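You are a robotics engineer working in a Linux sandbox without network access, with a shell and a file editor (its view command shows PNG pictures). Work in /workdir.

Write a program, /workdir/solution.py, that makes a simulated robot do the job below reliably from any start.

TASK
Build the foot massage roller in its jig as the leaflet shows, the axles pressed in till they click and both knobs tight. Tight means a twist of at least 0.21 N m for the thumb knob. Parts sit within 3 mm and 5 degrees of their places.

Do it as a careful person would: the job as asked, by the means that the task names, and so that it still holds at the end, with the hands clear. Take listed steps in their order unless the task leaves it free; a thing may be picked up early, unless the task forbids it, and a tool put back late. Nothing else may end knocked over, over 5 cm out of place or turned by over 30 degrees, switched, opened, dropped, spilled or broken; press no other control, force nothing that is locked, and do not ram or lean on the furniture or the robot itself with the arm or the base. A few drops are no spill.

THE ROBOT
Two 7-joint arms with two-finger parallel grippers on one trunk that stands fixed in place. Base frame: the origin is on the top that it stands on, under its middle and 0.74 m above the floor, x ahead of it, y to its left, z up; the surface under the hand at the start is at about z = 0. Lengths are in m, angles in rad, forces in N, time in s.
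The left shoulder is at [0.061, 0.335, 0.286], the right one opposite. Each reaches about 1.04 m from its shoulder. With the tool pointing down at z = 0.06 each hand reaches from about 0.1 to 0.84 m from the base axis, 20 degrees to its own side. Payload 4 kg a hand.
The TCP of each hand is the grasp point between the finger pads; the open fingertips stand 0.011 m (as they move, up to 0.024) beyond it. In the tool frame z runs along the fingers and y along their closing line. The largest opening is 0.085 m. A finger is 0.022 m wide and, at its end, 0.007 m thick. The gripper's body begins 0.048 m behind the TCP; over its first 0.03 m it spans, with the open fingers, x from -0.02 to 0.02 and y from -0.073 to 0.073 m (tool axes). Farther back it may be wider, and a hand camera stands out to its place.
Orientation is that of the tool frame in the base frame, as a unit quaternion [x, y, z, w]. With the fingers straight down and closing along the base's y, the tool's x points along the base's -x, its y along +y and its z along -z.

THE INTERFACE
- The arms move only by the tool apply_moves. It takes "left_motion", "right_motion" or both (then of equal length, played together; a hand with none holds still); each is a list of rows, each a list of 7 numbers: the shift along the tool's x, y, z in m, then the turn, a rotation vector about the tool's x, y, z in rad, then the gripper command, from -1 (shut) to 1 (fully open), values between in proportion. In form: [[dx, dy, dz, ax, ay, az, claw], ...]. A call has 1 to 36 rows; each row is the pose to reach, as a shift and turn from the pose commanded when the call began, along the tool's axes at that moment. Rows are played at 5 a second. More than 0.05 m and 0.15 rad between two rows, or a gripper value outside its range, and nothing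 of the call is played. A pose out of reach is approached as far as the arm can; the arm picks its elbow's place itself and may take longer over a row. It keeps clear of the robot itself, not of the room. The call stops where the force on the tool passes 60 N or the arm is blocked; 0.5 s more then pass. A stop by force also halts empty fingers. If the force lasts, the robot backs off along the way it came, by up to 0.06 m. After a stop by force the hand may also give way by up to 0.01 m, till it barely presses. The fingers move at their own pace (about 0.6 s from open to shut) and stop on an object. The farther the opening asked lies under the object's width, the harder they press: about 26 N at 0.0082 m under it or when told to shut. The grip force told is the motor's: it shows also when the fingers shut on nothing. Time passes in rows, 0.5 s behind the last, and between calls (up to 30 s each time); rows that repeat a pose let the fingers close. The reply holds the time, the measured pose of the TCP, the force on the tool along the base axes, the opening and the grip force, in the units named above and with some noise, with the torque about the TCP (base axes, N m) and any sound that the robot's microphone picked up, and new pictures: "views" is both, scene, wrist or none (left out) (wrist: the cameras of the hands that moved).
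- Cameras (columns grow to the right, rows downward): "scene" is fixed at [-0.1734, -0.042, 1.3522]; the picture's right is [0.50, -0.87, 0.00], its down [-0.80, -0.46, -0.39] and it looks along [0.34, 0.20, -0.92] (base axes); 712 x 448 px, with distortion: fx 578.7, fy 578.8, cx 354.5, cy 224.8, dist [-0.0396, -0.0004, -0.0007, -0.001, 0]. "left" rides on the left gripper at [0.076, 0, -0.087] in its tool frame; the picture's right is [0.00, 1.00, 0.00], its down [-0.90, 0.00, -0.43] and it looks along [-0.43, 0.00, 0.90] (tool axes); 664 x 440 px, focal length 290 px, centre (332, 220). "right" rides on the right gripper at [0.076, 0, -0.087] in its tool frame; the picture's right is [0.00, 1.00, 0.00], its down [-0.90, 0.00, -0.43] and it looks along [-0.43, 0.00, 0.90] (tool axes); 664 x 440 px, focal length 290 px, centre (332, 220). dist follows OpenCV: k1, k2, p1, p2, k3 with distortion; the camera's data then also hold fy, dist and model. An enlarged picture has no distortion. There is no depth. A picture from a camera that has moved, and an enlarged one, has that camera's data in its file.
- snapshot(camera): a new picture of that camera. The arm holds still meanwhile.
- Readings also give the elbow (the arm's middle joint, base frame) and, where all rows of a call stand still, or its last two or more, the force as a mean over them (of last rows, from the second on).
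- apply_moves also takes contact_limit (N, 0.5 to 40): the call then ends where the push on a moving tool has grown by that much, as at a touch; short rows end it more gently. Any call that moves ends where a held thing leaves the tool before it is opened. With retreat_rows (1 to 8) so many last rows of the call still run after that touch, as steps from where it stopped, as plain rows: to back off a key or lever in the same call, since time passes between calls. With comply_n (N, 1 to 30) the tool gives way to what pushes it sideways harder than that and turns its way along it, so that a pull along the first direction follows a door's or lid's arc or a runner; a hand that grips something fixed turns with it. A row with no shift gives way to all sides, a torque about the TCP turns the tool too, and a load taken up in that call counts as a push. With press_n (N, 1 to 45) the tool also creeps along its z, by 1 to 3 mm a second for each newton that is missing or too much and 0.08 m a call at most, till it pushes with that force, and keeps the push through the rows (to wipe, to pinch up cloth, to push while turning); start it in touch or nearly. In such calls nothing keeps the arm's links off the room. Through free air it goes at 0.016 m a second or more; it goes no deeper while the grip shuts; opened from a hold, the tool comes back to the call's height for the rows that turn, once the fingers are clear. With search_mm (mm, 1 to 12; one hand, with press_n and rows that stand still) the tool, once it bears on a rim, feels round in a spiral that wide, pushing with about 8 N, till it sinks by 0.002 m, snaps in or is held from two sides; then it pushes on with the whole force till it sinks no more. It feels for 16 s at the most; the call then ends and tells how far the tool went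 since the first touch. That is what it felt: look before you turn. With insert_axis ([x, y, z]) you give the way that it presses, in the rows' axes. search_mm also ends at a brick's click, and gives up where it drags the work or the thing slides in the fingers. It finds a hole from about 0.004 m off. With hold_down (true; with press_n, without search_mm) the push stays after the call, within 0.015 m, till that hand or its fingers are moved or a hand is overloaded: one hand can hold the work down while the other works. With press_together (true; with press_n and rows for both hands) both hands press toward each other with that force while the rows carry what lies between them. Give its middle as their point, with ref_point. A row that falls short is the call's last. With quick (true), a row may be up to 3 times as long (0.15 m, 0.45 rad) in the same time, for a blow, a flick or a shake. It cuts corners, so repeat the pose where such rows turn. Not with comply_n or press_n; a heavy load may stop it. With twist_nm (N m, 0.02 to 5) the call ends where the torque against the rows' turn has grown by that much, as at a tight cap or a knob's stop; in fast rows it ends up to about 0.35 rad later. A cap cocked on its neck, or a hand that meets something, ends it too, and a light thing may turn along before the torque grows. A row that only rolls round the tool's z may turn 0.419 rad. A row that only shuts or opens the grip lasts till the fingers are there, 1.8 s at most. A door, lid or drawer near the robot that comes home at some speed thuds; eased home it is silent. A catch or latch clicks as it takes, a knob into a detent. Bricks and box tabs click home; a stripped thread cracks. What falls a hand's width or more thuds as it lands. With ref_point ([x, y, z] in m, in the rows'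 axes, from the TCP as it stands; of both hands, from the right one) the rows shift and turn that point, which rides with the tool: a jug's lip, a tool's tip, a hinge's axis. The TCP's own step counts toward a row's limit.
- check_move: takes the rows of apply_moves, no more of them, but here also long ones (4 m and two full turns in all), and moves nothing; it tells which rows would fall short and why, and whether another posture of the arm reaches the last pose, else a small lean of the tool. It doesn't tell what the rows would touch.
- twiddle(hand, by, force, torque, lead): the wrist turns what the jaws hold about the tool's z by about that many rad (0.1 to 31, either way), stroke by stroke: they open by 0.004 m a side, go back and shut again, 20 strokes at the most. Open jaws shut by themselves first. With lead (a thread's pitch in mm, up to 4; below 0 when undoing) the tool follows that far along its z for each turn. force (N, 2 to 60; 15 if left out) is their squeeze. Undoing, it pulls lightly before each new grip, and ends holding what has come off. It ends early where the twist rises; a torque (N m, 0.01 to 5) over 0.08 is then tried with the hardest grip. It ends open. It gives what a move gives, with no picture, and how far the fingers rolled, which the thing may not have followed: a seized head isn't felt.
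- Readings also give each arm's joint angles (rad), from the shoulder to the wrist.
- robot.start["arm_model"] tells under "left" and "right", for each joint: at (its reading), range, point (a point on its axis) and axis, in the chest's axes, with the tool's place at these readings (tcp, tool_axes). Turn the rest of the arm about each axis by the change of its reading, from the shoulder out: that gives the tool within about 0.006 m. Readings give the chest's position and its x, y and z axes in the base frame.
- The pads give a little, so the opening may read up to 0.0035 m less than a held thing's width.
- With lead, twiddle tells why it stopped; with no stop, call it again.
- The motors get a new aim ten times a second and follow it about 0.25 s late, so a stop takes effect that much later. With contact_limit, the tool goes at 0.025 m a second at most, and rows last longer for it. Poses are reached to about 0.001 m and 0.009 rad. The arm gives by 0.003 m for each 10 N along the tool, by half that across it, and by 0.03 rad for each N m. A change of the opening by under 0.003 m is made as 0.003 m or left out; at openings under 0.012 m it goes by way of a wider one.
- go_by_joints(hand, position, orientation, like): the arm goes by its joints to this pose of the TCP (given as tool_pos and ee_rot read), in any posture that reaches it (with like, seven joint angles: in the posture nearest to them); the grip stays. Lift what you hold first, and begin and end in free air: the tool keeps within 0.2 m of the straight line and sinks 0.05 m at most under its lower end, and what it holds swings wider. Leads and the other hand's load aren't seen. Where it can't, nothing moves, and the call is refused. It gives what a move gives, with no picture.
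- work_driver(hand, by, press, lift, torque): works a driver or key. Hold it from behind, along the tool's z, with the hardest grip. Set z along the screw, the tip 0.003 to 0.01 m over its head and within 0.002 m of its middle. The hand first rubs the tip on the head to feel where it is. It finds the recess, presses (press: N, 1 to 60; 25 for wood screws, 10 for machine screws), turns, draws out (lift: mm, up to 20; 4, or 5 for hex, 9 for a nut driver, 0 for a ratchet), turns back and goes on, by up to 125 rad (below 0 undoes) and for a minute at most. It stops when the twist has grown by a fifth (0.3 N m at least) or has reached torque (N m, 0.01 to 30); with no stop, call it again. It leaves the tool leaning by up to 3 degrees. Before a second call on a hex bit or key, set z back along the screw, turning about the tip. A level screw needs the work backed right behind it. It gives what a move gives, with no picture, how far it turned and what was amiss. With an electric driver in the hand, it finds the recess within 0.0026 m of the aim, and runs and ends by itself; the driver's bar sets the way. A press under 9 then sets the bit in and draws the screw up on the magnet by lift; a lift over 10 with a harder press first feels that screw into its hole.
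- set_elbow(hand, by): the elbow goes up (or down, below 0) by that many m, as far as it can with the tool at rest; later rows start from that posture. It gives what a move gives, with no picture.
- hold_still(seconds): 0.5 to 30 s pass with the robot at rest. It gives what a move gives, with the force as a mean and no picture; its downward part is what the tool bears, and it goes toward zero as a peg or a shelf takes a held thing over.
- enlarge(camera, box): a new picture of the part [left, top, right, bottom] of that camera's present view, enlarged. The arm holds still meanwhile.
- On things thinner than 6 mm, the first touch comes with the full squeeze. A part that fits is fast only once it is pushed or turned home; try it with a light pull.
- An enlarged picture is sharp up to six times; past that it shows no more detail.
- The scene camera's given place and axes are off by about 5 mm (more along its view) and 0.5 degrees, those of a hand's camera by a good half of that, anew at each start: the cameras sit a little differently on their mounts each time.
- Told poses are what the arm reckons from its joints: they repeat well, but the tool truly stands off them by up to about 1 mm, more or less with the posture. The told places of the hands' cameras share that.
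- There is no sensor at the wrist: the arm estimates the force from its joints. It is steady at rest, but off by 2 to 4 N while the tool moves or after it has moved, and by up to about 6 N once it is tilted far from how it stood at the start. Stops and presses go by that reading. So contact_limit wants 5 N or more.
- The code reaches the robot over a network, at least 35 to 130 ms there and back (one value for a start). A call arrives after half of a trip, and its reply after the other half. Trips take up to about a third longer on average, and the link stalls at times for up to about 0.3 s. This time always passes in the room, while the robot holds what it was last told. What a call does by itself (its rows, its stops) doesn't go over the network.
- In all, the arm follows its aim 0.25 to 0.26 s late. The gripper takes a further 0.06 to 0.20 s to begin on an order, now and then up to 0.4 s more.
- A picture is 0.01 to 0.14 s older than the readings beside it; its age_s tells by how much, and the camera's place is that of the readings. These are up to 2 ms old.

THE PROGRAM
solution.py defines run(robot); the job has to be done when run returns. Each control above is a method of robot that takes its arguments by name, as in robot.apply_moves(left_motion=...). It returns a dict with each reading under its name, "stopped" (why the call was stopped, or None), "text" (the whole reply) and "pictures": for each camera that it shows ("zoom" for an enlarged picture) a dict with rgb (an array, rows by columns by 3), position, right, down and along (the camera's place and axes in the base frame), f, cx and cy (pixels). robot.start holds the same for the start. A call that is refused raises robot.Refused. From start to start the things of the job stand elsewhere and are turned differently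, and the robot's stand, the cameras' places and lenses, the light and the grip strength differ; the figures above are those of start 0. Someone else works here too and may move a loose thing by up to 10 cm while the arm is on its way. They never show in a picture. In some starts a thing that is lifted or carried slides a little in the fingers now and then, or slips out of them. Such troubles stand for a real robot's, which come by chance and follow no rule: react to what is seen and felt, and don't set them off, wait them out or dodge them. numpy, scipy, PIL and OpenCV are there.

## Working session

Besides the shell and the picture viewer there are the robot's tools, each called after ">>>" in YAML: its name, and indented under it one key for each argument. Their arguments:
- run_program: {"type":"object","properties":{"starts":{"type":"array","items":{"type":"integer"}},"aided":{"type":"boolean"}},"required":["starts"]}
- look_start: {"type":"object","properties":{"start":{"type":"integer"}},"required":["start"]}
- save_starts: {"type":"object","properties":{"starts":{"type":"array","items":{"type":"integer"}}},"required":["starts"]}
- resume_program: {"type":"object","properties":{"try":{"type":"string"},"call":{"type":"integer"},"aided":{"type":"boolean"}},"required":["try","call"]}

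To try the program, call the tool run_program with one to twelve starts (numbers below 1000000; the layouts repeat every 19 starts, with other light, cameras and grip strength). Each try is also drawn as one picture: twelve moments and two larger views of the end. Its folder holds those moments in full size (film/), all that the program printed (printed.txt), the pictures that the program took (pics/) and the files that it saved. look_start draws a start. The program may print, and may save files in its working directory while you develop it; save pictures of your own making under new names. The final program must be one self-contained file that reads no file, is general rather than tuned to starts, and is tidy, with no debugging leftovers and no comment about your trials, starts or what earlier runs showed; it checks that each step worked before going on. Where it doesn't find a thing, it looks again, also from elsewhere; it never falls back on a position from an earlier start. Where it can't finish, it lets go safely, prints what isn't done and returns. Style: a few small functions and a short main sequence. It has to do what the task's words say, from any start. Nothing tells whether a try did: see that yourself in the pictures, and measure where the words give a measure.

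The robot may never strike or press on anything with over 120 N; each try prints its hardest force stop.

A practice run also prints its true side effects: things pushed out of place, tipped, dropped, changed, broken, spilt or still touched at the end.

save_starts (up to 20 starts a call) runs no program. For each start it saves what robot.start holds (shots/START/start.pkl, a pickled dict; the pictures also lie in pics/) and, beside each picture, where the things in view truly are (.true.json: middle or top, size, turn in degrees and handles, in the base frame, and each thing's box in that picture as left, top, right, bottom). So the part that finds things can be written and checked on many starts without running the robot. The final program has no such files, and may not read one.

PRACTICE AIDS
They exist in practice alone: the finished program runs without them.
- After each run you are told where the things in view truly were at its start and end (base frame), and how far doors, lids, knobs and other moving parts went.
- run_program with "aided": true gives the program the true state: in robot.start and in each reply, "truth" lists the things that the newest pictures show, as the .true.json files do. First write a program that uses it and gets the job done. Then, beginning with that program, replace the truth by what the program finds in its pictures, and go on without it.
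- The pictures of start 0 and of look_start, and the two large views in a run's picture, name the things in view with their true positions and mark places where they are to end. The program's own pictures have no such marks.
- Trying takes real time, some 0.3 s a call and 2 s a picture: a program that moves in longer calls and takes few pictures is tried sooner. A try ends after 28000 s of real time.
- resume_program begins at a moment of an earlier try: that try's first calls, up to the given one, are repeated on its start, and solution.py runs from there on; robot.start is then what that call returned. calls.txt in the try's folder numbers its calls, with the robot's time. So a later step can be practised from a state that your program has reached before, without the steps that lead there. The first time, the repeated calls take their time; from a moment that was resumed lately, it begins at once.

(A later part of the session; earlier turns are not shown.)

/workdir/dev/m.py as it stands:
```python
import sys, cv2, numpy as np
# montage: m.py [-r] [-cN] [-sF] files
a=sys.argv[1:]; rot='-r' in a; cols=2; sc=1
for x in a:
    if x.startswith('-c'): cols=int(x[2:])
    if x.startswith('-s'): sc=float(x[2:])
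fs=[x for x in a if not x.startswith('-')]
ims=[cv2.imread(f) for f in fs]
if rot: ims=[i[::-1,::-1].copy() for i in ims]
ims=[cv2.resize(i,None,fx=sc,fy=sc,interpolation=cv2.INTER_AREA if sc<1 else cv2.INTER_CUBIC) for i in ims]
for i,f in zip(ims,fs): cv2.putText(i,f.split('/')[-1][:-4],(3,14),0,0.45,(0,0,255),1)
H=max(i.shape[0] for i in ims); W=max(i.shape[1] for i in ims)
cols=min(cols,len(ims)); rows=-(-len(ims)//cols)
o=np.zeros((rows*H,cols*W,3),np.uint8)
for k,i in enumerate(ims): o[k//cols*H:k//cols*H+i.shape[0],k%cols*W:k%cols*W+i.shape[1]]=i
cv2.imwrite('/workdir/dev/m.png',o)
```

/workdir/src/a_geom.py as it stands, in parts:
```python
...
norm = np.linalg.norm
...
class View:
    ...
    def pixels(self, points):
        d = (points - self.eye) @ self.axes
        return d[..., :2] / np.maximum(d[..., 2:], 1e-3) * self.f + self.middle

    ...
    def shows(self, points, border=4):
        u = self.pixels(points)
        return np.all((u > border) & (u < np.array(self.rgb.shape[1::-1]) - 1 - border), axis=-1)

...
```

```bash
cd /workdir; ls -l --time-style=full-iso runs/*/printed.txt | tail -4; for d in $(ls -d runs/* | tail -4); do cut -c1-300 $d/printed.txt | grep -v "^None \[[^]]*\]$"; done; df -h . | tail -1; du -sh runs
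```

```text
-rw-r--r-- 1 agent agent  4480 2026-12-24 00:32:02.743738531 +0000 runs/009_start0/printed.txt
-rw-r--r-- 1 agent agent  4345 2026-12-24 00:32:02.963738521 +0000 runs/009_start1/printed.txt
-rw-r--r-- 1 agent agent  4389 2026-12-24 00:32:05.947738387 +0000 runs/009_start6/printed.txt
-rw-r--r-- 1 agent agent  4397 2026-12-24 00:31:58.547738720 +0000 runs/009_start7/printed.txt
[(array([0.2439608 , 0.18863897, 3.14018175]), np.int64(0)), (array([ 0.22196082,  0.18867001, -0.00141091]), np.int64(0)), (array([ 0.3935054 ,  0.19115976, -3.14136263]), np.int64(0)), (array([3.71505404e-01, 1.91154700e-01, 2.30019829e-04]), np.int64(2))] [(array([0.2444508 , 0.18592113, 3.140181
right [1.9, -0.2, 1.5, -0.5, -1.8, -3.7, 222.6, 189.0, 1.1, 367.4, 189.2, 1.4] [0.13 0.26 0.35]
None [ 0. -0.  0.] [1.813, 0.742, 1.075, 1.124, -0.216, 1.902, -2.278]
None [-0.001 -0.    -0.001] [1.147, 0.705, 1.047, 1.082, -0.503, 2.035, -2.183]
None [-0. -0. -0.] [1.773, -0.244, 0.733, 1.85, 0.176, 1.405, -2.997]
left [-1.1, 1.0, -3.6, 0.1, 4.7, -1.5, 222.1, 187.9, 0.7, 367.0, 188.0, 1.6] [0.06 0.12 0.19]
None [-0. -0.  0.] [0.34, -0.061, 0.438, 1.785, 0.201, 1.548, 2.52]
None [-0.001  0.001 -0.   ] [-0.148, 0.515, 0.651, 1.25, -0.164, 1.869, 2.892]
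None [0.    0.001 0.001] [-1.148, 0.382, 0.375, 1.471, -0.351, 1.812, 3.012]
                                                                                                                                                                                                                                                                                                            
[(array([0.29302339, 0.18899799, 3.14026363]), np.int64(1)), (array([ 0.2710234 ,  0.18902723, -0.00132903]), np.int64(0)), (array([0.41990423, 0.19149106, 0.00386026]), np.int64(2)), (array([ 0.44190407,  0.19157598, -3.13773239]), np.int64(0))] [(array([0.29201314, 0.18628394, 3.14026363]), np.int
right [0.4, 1.1, -3.7, -3.7, -0.8, -7.4, 272.0, 188.6, 5.2, 416.9, 189.4, 6.6] [0.1  0.18 0.24]
None [ 0.    -0.     0.001] [1.669, 0.805, 1.121, 1.023, -0.265, 1.937, -2.267]
None [ 0.     0.001 -0.001] [0.808, 0.723, 0.51, 0.84, -0.314, 2.051, -2.429]
None [-0.001 -0.    -0.   ] [1.166, -0.223, 0.419, 1.861, 0.058, 1.337, -2.841]
left [-1.5, 0.8, -4.3, -3.4, 2.9, -5.1, 271.7, 187.4, 2.9, 416.6, 188.0, 4.5] [0.03 0.06 0.1 ]
None [-0.001  0.     0.001] [-0.031, -0.063, 0.052, 1.768, 0.188, 1.491, 2.543]
None [ 0.001  0.001 -0.001] [-0.307, 0.609, 0.319, 1.03, -0.101, 1.953, 2.766]
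None [-0.  0. -0.] [-1.091, 0.405, 0.276, 1.417, -0.379, 1.785, 3.002]
                                                                                                                                                                                                                                                                                                            
[(array([ 0.29084428, -0.0141774 ,  3.13829091]), np.int64(0)), (array([ 0.2688444 , -0.01410476, -0.00330175]), np.int64(0)), (array([ 0.42021202, -0.01790927,  0.00279597]), np.int64(2)), (array([ 0.44221193, -0.01784776, -3.13879668]), np.int64(0))] [(array([ 0.28993027, -0.01067356,  3.13829091]
right [0.1, 0.5, 3.0, -2.7, 1.2, -0.3, 271.9, -12.4, -3.0, 416.8, -12.7, -0.5] [0.08 0.15 0.2 ]
None [ 0.001 -0.001  0.001] [1.138, 0.236, 0.271, 1.628, 0.255, 1.649, -2.894]
None [ 0.    -0.    -0.002] [0.473, 0.569, 0.536, 1.168, -0.14, 1.915, -2.454]
None [-0.001  0.001  0.001] [0.244, -0.066, 0.778, 1.789, -0.195, 1.567, -2.539]
left [4.0, 2.2, 3.0, 0.1, -5.6, 3.0, 271.6, -11.4, 0.3, 416.6, -11.3, 1.6] [0.07 0.12 0.15]
None [-0.     0.     0.001] [1.199, 0.284, 0.305, 1.569, 0.225, 1.676, -2.841]
None [ 0.001 -0.     0.   ] [0.511, 0.567, 0.506, 1.15, -0.147, 1.92, -2.463]
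None [-0.001 -0.001 -0.   ] [0.307, -0.073, 0.723, 1.792, -0.19, 1.553, -2.541]
                                                                                                                                                                                                                                                                                                            
[(array([0.29405152, 0.19027202, 3.13945849]), np.int64(0)), (array([ 0.27205157,  0.19031897, -0.00213416]), np.int64(0)), (array([4.23393966e-01, 1.92809130e-01, 1.58265127e-04]), np.int64(2)), (array([ 0.44539397,  0.19281261, -3.14143439]), np.int64(0))] [(array([0.29304505, 0.18748253, 3.139458
right [-1.2, 1.4, 1.8, 4.2, 1.1, -3.8, 271.9, 188.5, 1.1, 416.9, 188.7, 1.9] [0.05 0.08 0.11]
None [ 0.001 -0.001  0.   ] [1.653, 0.782, 1.061, 1.03, -0.236, 1.925, -2.292]
None [-0.     0.     0.001] [0.82, 0.719, 0.527, 0.845, -0.314, 2.053, -2.424]
None [ 0.    -0.    -0.002] [1.183, -0.225, 0.431, 1.866, 0.061, 1.332, -2.848]
left [-1.8, -1.7, 4.5, -1.1, -2.1, -0.3, 271.3, 189.0, -2.0, 416.2, 188.8, -1.1] [0.09 0.15 0.2 ]
None [-0.001  0.001 -0.001] [0.119, -0.059, 0.206, 1.77, 0.192, 1.492, 2.534]
None [-0.    -0.001  0.002] [-0.255, 0.607, 0.428, 1.037, -0.145, 1.951, 2.81]
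None [-0.001 -0.     0.001] [-1.096, 0.408, 0.262, 1.41, -0.374, 1.789, 2.981]
                                                                                                                                                                                                                                                                                                            
/dev/vda        252G  1.8G   80G   3% /
364M	runs
```

```bash
cd /workdir; cat > dev/load.py <<'E'
import pickle, glob, sys
import numpy as np
np.set_printoptions(suppress=True,linewidth=200)
def load(S,d):
    X,rec,truth=pickle.load(open(d+'/views.pkl','rb'))
    V=[]
    for tag,side,pic,p in rec:
        v=S.View(pic,X[side][:6]); v.tag=tag; v.side=side; V.append(v)
    return X,V,truth
def crop(v,p,half=0.03,n=160):
    import cv2
    u=v.pixels(np.array(p)); h=half*v.f/((p-v.eye)@v.axes[:,2]); s=n/2/h
    return cv2.warpAffine(v.rgb,np.array([[s,0,n/2-s*u[0]],[0,s,n/2-s*u[1]]]),(n,n),flags=cv2.INTER_CUBIC)[:,:,::-1].copy(), lambda q:(q-u)*s+n/2
E
cat > dev/t1.py <<'E'
import sys; sys.path[:0]=['src','dev']
import a_geom as S, cv2
from load import *
rows=[]
for st,ps in ((0,[(0.136,0.368,0.02),(0.208,-0.017,0.025)]),(1,[(0.158,0.355,0.017),(0.181,0.598,0.024)]),(6,[(0.16,0.2,0.017),(0.151,0.347,0.013)]),(7,[(0.167,0.351,0.017),(0.239,0.598,0.027)]),(7,[(0.409,0.57,0.032),(0.322,0.364,0.027)])):
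    X,V,T=load(S,f'runs/009_start{st}'); r=[]
    for p in ps:
        p=np.array(p); c=[]; eyes=[]
        for v in V:
            if v.tag=='zoom' and v.shows(p,60) and not any(np.linalg.norm(v.eye-e)<0.01 for e in eyes): c.append(crop(v,p,0.035,200)[0]); eyes.append(v.eye)
        r+=(c+[np.zeros((200,200,3),np.uint8)]*3)[:3]
    rows.append(np.hstack(r))
w=[cv2.resize(v.rgb[:,:,::-1],(400,265),interpolation=cv2.INTER_AREA) for v in V if v.tag=='wide']
rows+=[np.hstack(w[:3]),np.hstack(w[3:])]
cv2.imwrite('dev/m.png',np.vstack(rows))
E
python3 dev/t1.py
```

```text
(no output)
```

View /workdir/dev/m.png

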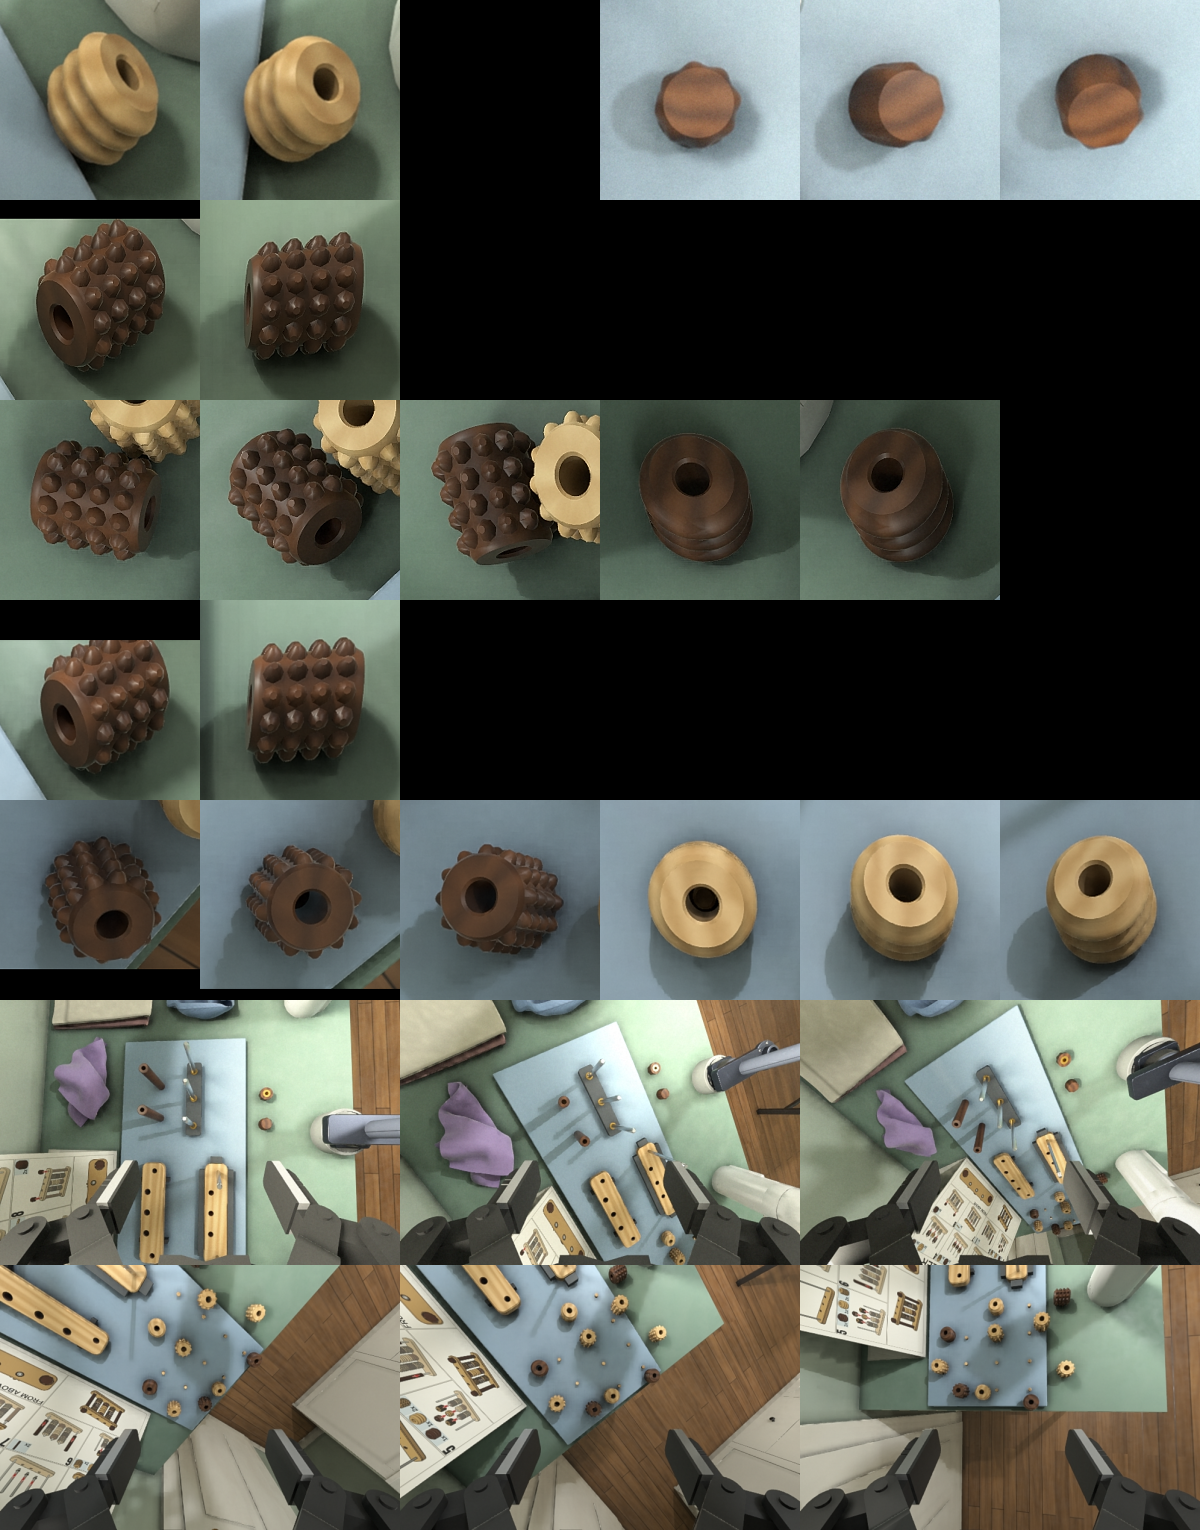

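```bash
cd /workdir; ls runs/006*/pics/*png runs/007*/pics/*png runs/008*/pics/*png | sed 's/.*\///' | tr '\n' ' '; A=($(ls runs/006*/pics/*_right.png)); B=($(ls runs/006*/pics/*_left.png)); C=($(ls runs/007*/pics/*_right.png)); D=($(ls runs/008*/pics/*_right.png));  Z=($(ls runs/008*/pics/*_zoom.png)); python3 dev/m.py -s0.7 -c3 ${A[1]} ${B[1]} ${B[3]} ${B[10]} ${C[4]} ${C[8]} ${D[-4]} ${Z[0]} ${Z[3]}
```

```text
000_left.png 000_right.png 000_scene.png 012_right.png 017_right.png 027_right.png 032_right.png 042_right.png 047_right.png 057_left.png 062_left.png 062_scene.png 070_left.png 075_left.png 075_scene.png 083_left.png 088_left.png 088_scene.png 096_left.png 101_left.png 101_scene.png 113_left.png 119_left.png 119_scene.png 000_left.png 000_right.png 000_scene.png 002_right.png 002_scene.png 018_right.png 035_right.png 045_right.png 051_right.png 060_right.png 067_right.png 076_right.png 080_right.png 082_right.png 091_right.png 092_zoom.png 095_right.png 095_scene.png 098_scene.png 099_zoom.png 102_scene.png 103_zoom.png 106_scene.png 107_zoom.png 109_scene.png 110_zoom.png 112_right.png 112_scene.png 
```

View /workdir/dev/m.png

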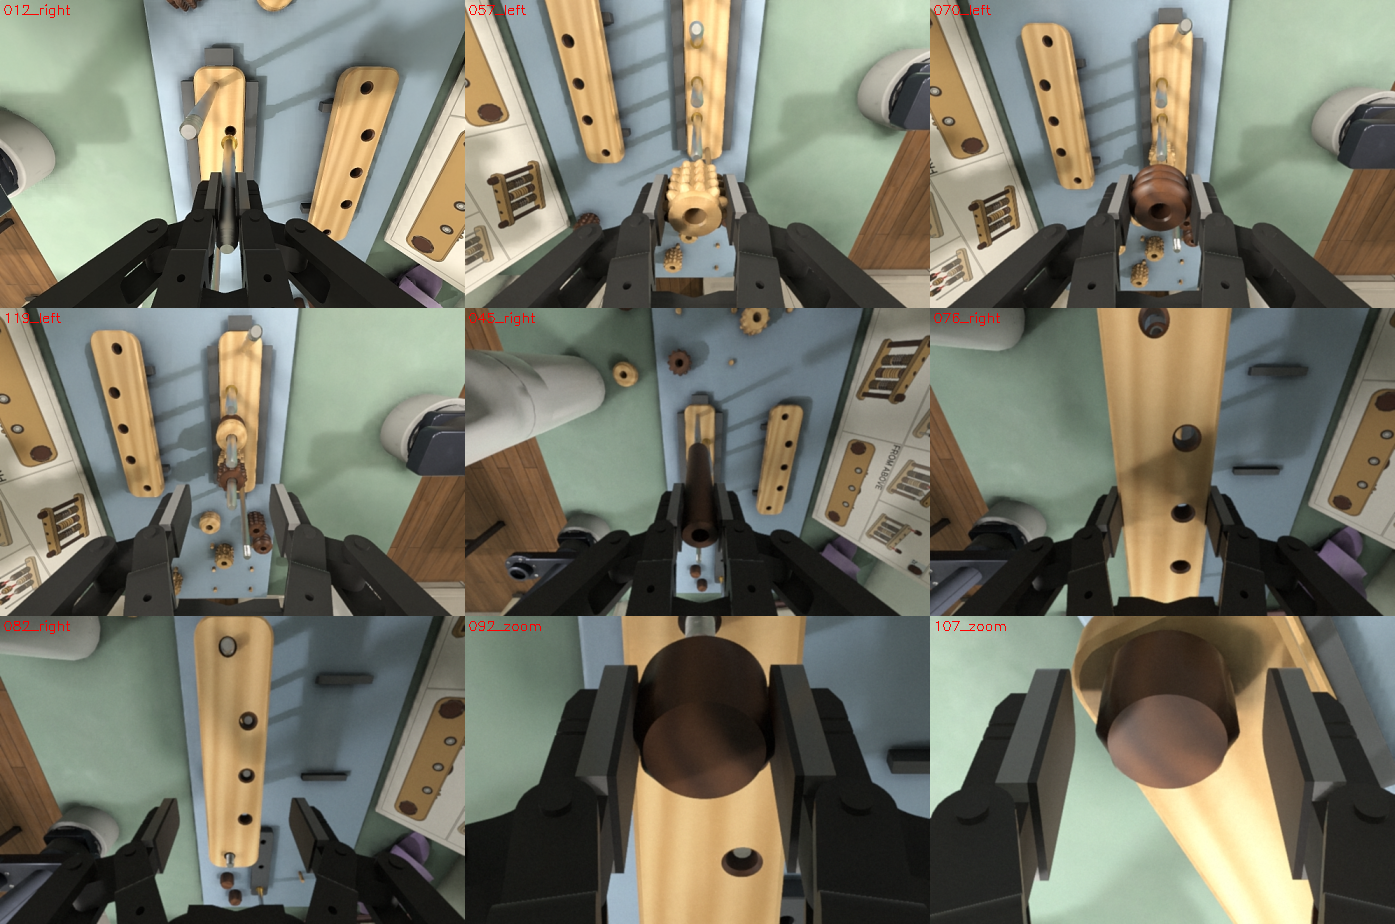

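```bash
cd /workdir; cat > dev/t2.py <<'E'
import sys; sys.path[:0]=['src','dev']
import a_geom as S, cv2, json
from load import *
# colour statistics in the start pictures of the hand cameras
for s in range(20):
    d=pickle.load(open(f'shots/{s}/start.pkl','rb')); out=[]
    for cam in ('left','right'):
        v=S.View(d['pictures'][cam],np.zeros(6)); T=json.load(open(f'shots/{s}/pics/000_{cam}.true.json'))['things']
        pan=np.array([t for t in T if t['name']=='side panel'][0]['centre'])
        g=np.array([[x,y,0.014] for x in pan[0]+np.linspace(-0.2,0.05,20) for y in pan[1]+np.linspace(-0.38,0.4,60)])
        g=g[v.shows(g)]; u=v.pixels(g).astype(int); u=u[u[:,1]<260]
        b=np.median(v.rgb[u[:,1],u[:,0]],axis=0); out.append(f"{b} {b[0]/b[1]:.3f} {b[2]/b[1]:.3f}")
    print(s,*out,sep=' | ')
E
python3 dev/t2.py
```

```text
0 | [147. 159. 143.] 0.925 0.899 | [147. 161. 151.] 0.913 0.938
1 | [135. 148. 125.] 0.912 0.845 | [127. 140. 132.] 0.907 0.943
2 | [130.  140.5 125.5] 0.925 0.893 | [144. 154. 143.] 0.935 0.929
3 | [124.  139.5 134. ] 0.889 0.961 | [130. 146. 133.] 0.890 0.911
4 | [160. 174. 144.] 0.920 0.828 | [129. 142. 134.] 0.908 0.944
5 | [140. 145. 127.] 0.966 0.876 | [120. 131. 123.] 0.916 0.939
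6 | [136. 157. 149.] 0.866 0.949 | [127.5 143.  135. ] 0.892 0.944
7 | [127. 143. 131.] 0.888 0.916 | [147. 163. 158.] 0.902 0.969
8 | [129. 140. 124.] 0.921 0.886 | [124. 142. 128.] 0.873 0.901
9 | [121. 129. 104.] 0.938 0.806 | [120. 132. 131.] 0.909 0.992
10 | [152. 156. 135.] 0.974 0.865 | [119.  113.5  96. ] 1.048 0.846
11 | [153. 170. 156.] 0.900 0.918 | [140. 159. 156.] 0.881 0.981
12 | [126. 139. 132.] 0.906 0.950 | [132. 143. 130.] 0.923 0.909
13 | [143. 158. 147.] 0.905 0.930 | [118.  124.  115.5] 0.952 0.931
14 | [151.  154.5 145. ] 0.977 0.939 | [137.  152.  148.5] 0.901 0.977
15 | [122.5 129.  111. ] 0.950 0.860 | [129. 140. 132.] 0.921 0.943
16 | [131. 143. 137.] 0.916 0.958 | [150. 165. 149.] 0.909 0.903
17 | [126. 127. 109.] 0.992 0.858 | [125. 135. 126.] 0.926 0.933
18 | [116. 132. 131.] 0.879 0.992 | [104. 117. 118.] 0.889 1.009
19 | [143.5 159.  149. ] 0.903 0.937 | [136. 147. 129.] 0.925 0.878
```

```bash
cd /workdir; cat > dev/t2.py <<'E'
import sys; sys.path[:0]=['src','dev']
import a_geom as S, cv2, json
from load import *
ims=[]
for s in range(20):
    d=pickle.load(open(f'shots/{s}/start.pkl','rb')); out=[]
    for cam in ('left','right'):
        v=S.View(d['pictures'][cam],np.zeros(6)); T=json.load(open(f'shots/{s}/pics/000_{cam}.true.json'))['things']
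        pan=np.array([t for t in T if t['name']=='side panel'][0]['centre'])
        g=np.array([[x,y,0.014] for x in pan[0]+np.linspace(0.04,0.08,5) for y in pan[1]+np.linspace(-0.38,0.4,60)])
        g=g[v.shows(g)]; u=v.pixels(g).astype(int); u=u[u[:,1]<260]
        if len(u):
            b=np.median(v.rgb[u[:,1],u[:,0]],axis=0); out.append(f"{b.round()} {b[0]/b[1]:.3f} {b[2]/b[1]:.3f}")
        if cam=='left': ims.append(cv2.resize(v.rgb[:270,120:540,::-1],(280,180),interpolation=cv2.INTER_AREA))
    print(s,*out,sep=' | ')
cv2.imwrite('dev/m.png',np.vstack([np.hstack(ims[k:k+5]) for k in range(0,20,5)]))
E
python3 dev/t2.py
```

```text
0 | [149. 166. 171.] 0.898 1.030 | [146. 163. 171.] 0.896 1.049
1 | [131. 144. 140.] 0.910 0.972 | [121. 134. 134.] 0.903 1.000
2 | [132. 147. 149.] 0.895 1.014 | [144. 156. 159.] 0.923 1.019
3 | [121. 137. 137.] 0.883 1.000 | [137. 155. 156.] 0.884 1.010
4 | [160. 179. 182.] 0.897 1.017 | [123. 140. 142.] 0.879 1.014
5 | [147. 150. 144.] 0.983 0.967 | [118. 132. 134.] 0.894 1.015
6 | [133. 154. 161.] 0.864 1.045 | [129. 147. 150.] 0.878 1.020
7 | [125. 142. 148.] 0.883 1.042 | [135. 154. 159.] 0.877 1.032
8 | [124. 135. 132.] 0.919 0.978 | [124. 143. 147.] 0.871 1.028
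9 | [119. 130. 136.] 0.912 1.042 | [114. 130. 140.] 0.877 1.073
10 | [153. 163. 158.] 0.939 0.969 | [126. 121. 114.] 1.041 0.942
11 | [149. 168. 174.] 0.884 1.030 | [135. 156. 162.] 0.865 1.042
12 | [126. 139. 143.] 0.906 1.029 | [141. 154. 160.] 0.916 1.039
13 | [142. 160. 159.] 0.890 0.997 | [114. 121. 121.] 0.942 1.000
14 | [137. 156. 166.] 0.878 1.064
15 | [127. 136. 139.] 0.934 1.022 | [132. 144. 147.] 0.917 1.021
16 | [136. 150. 158.] 0.907 1.053 | [153. 169. 175.] 0.905 1.036
17 | [131. 135. 133.] 0.970 0.985 | [121. 133. 138.] 0.910 1.038
18 | [110. 126. 136.] 0.869 1.083 | [109. 125. 136.] 0.872 1.088
19 | [148. 162. 161.] 0.914 0.994 | [134. 144. 145.] 0.931 1.007
```

View /workdir/dev/m.png

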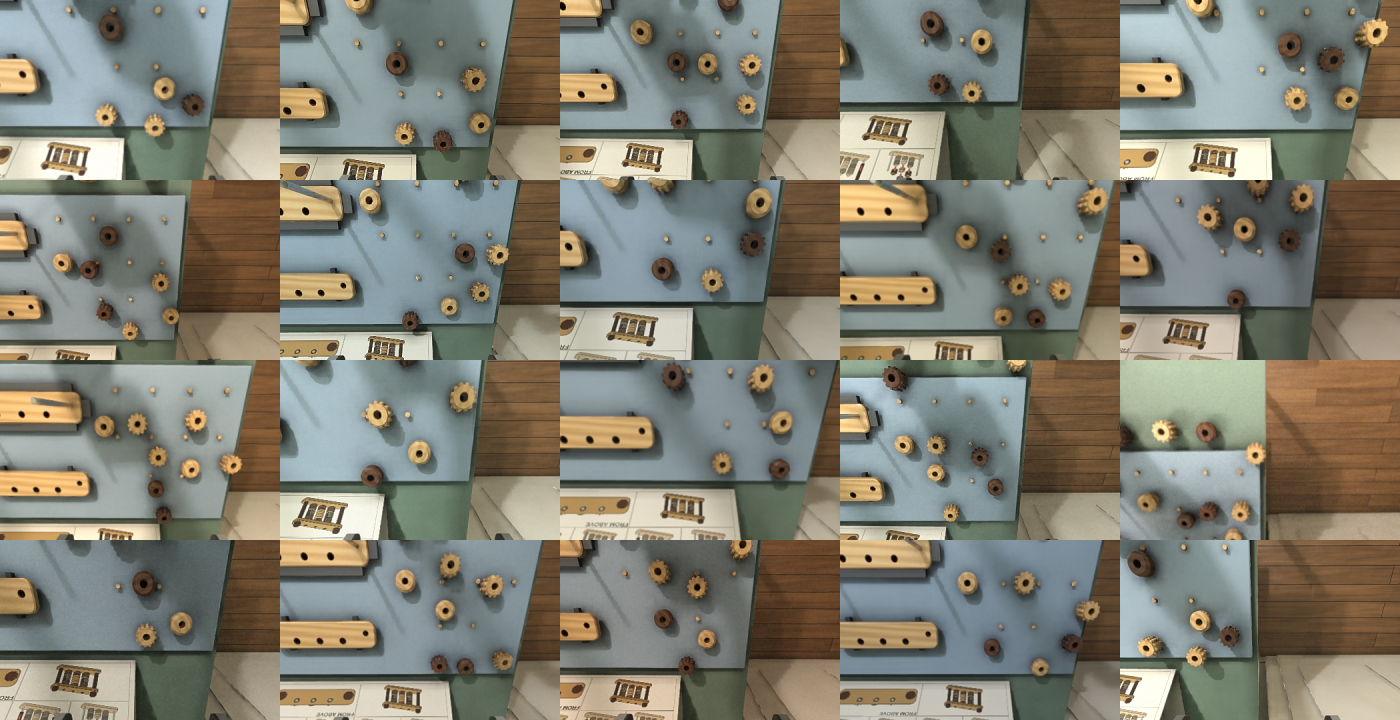

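```bash
cd /workdir; cat > dev/t3.py <<'E'
import sys; sys.path[:0]=['src','dev']
import a_geom as S, cv2, json
from load import *
# chromaticity scatter after balancing on the board
img=np.full((700,900,3),255,np.uint8)
def put(c,col):
    c=c+4; x=np.log(c[:,0]/c[:,1]); y=np.log(c[:,1]/c[:,2])
    for a,b in zip(x,y):
        i,j=int(550-b*600),int(350+a*700)
        if 0<=i<700 and 0<=j<900: img[i,j]=col
for s in range(20):
    d=pickle.load(open(f'shots/{s}/start.pkl','rb')); out=[]
    for cam in ('left','right'):
        v=S.View(d['pictures'][cam],np.zeros(6)); T=json.load(open(f'shots/{s}/pics/000_{cam}.true.json'))['things']
        pan=np.array([t for t in T if t['name']=='side panel'][0]['centre'])
        im=cv2.GaussianBlur(v.rgb.astype(np.float32),(0,0),0.8)
        def samp(g):
            g=g[v.shows(g)]; u=v.pixels(g).astype(int); u=u[u[:,1]<260]; return im[u[:,1],u[:,0]]
        B=samp(np.array([[x,y,0.014] for x in pan[0]+np.linspace(-0.09,0.06,12) for y in pan[1]+np.r_[np.linspace(-0.17,-0.14,3),np.linspace(0.13,0.16,3)]]))
        if len(B)<5: continue
        b=np.median(B,axis=0); gain=np.array([0.86,1,1.08])/b*b[1]
        if cam=='left': print(s,b.round(),gain.round(2),end='; ')
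        put(B*gain,(255,0,0))
        put(samp(np.array([[x,y,0.0] for x in pan[0]+np.r_[np.linspace(0.12,0.16,4),np.linspace(-0.3,-0.25,4)] for y in pan[1]+np.r_[np.linspace(-0.4,-0.3,3),np.linspace(0.3,0.38,5)]]))*gain,(0,160,0))
        for t in T:
            if 'box' in t and ('roller' in t['name'] and 'axle' not in t['name'] or 'knob' in t['name']):
                l,tp,r,bt=t['box']
                if min(r-l,bt-tp)<24 or bt>260 or tp<2 or l<2 or r>660: continue
                a=np.linspace(0,6.28,30); rr=0.29
                c=im[((tp+bt)/2+rr*(bt-tp)*np.sin(a)).astype(int),((l+r)/2+rr*(r-l)*np.cos(a)).astype(int)]
                put(c*gain,(0,160,255) if 'pale' in t['name'] else (0,0,0))
for k in np.arange(-0.4,0.8,0.2):
    cv2.putText(img,f'{k:.1f}',(int(350+k*700),690),0,0.4,(0,0,255)); cv2.putText(img,f'{k:.1f}',(5,int(550-k*600)),0,0.4,(0,0,255))
img[550,::4]=0; img[::4,350]=0
cv2.imwrite('dev/m.png',cv2.erode(img,np.ones((2,2))))
E
python3 dev/t3.py
```

```text
0 [166. 185. 195.] [0.96 1.   1.03]; 1 [146. 162. 164.] [0.95 1.   1.07]; 2 [146. 161. 165.] [0.95 1.   1.06]; 3 [122. 138. 138.] [0.97 1.   1.08]; 4 [171. 191. 194.] [0.96 1.   1.06]; 5 [151. 159. 158.] [0.9  1.   1.09]; 6 [142. 164. 174.] [0.99 1.   1.02]; 7 [140. 159. 170.] [0.98 1.   1.01]; 8 [125. 138. 135.] [0.95 1.   1.11]; 9 [133. 142. 148.] [0.92 1.   1.04]; 10 [146. 156. 152.] [0.92 1.   1.11]; 11 [168. 189. 197.] [0.97 1.   1.04]; 12 [134. 148. 152.] [0.95 1.   1.05]; 13 [150. 170. 176.] [0.97 1.   1.05]; 14 [151. 156. 155.] [0.89 1.   1.09]; 15 [130. 141. 146.] [0.94 1.   1.04]; 16 [141. 154. 161.] [0.94 1.   1.03]; 17 [139. 141. 141.] [0.88 1.   1.09]; 18 [120. 137. 150.] [0.98 1.   0.99]; 19 [176. 194. 200.] [0.95 1.   1.04]; 
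```

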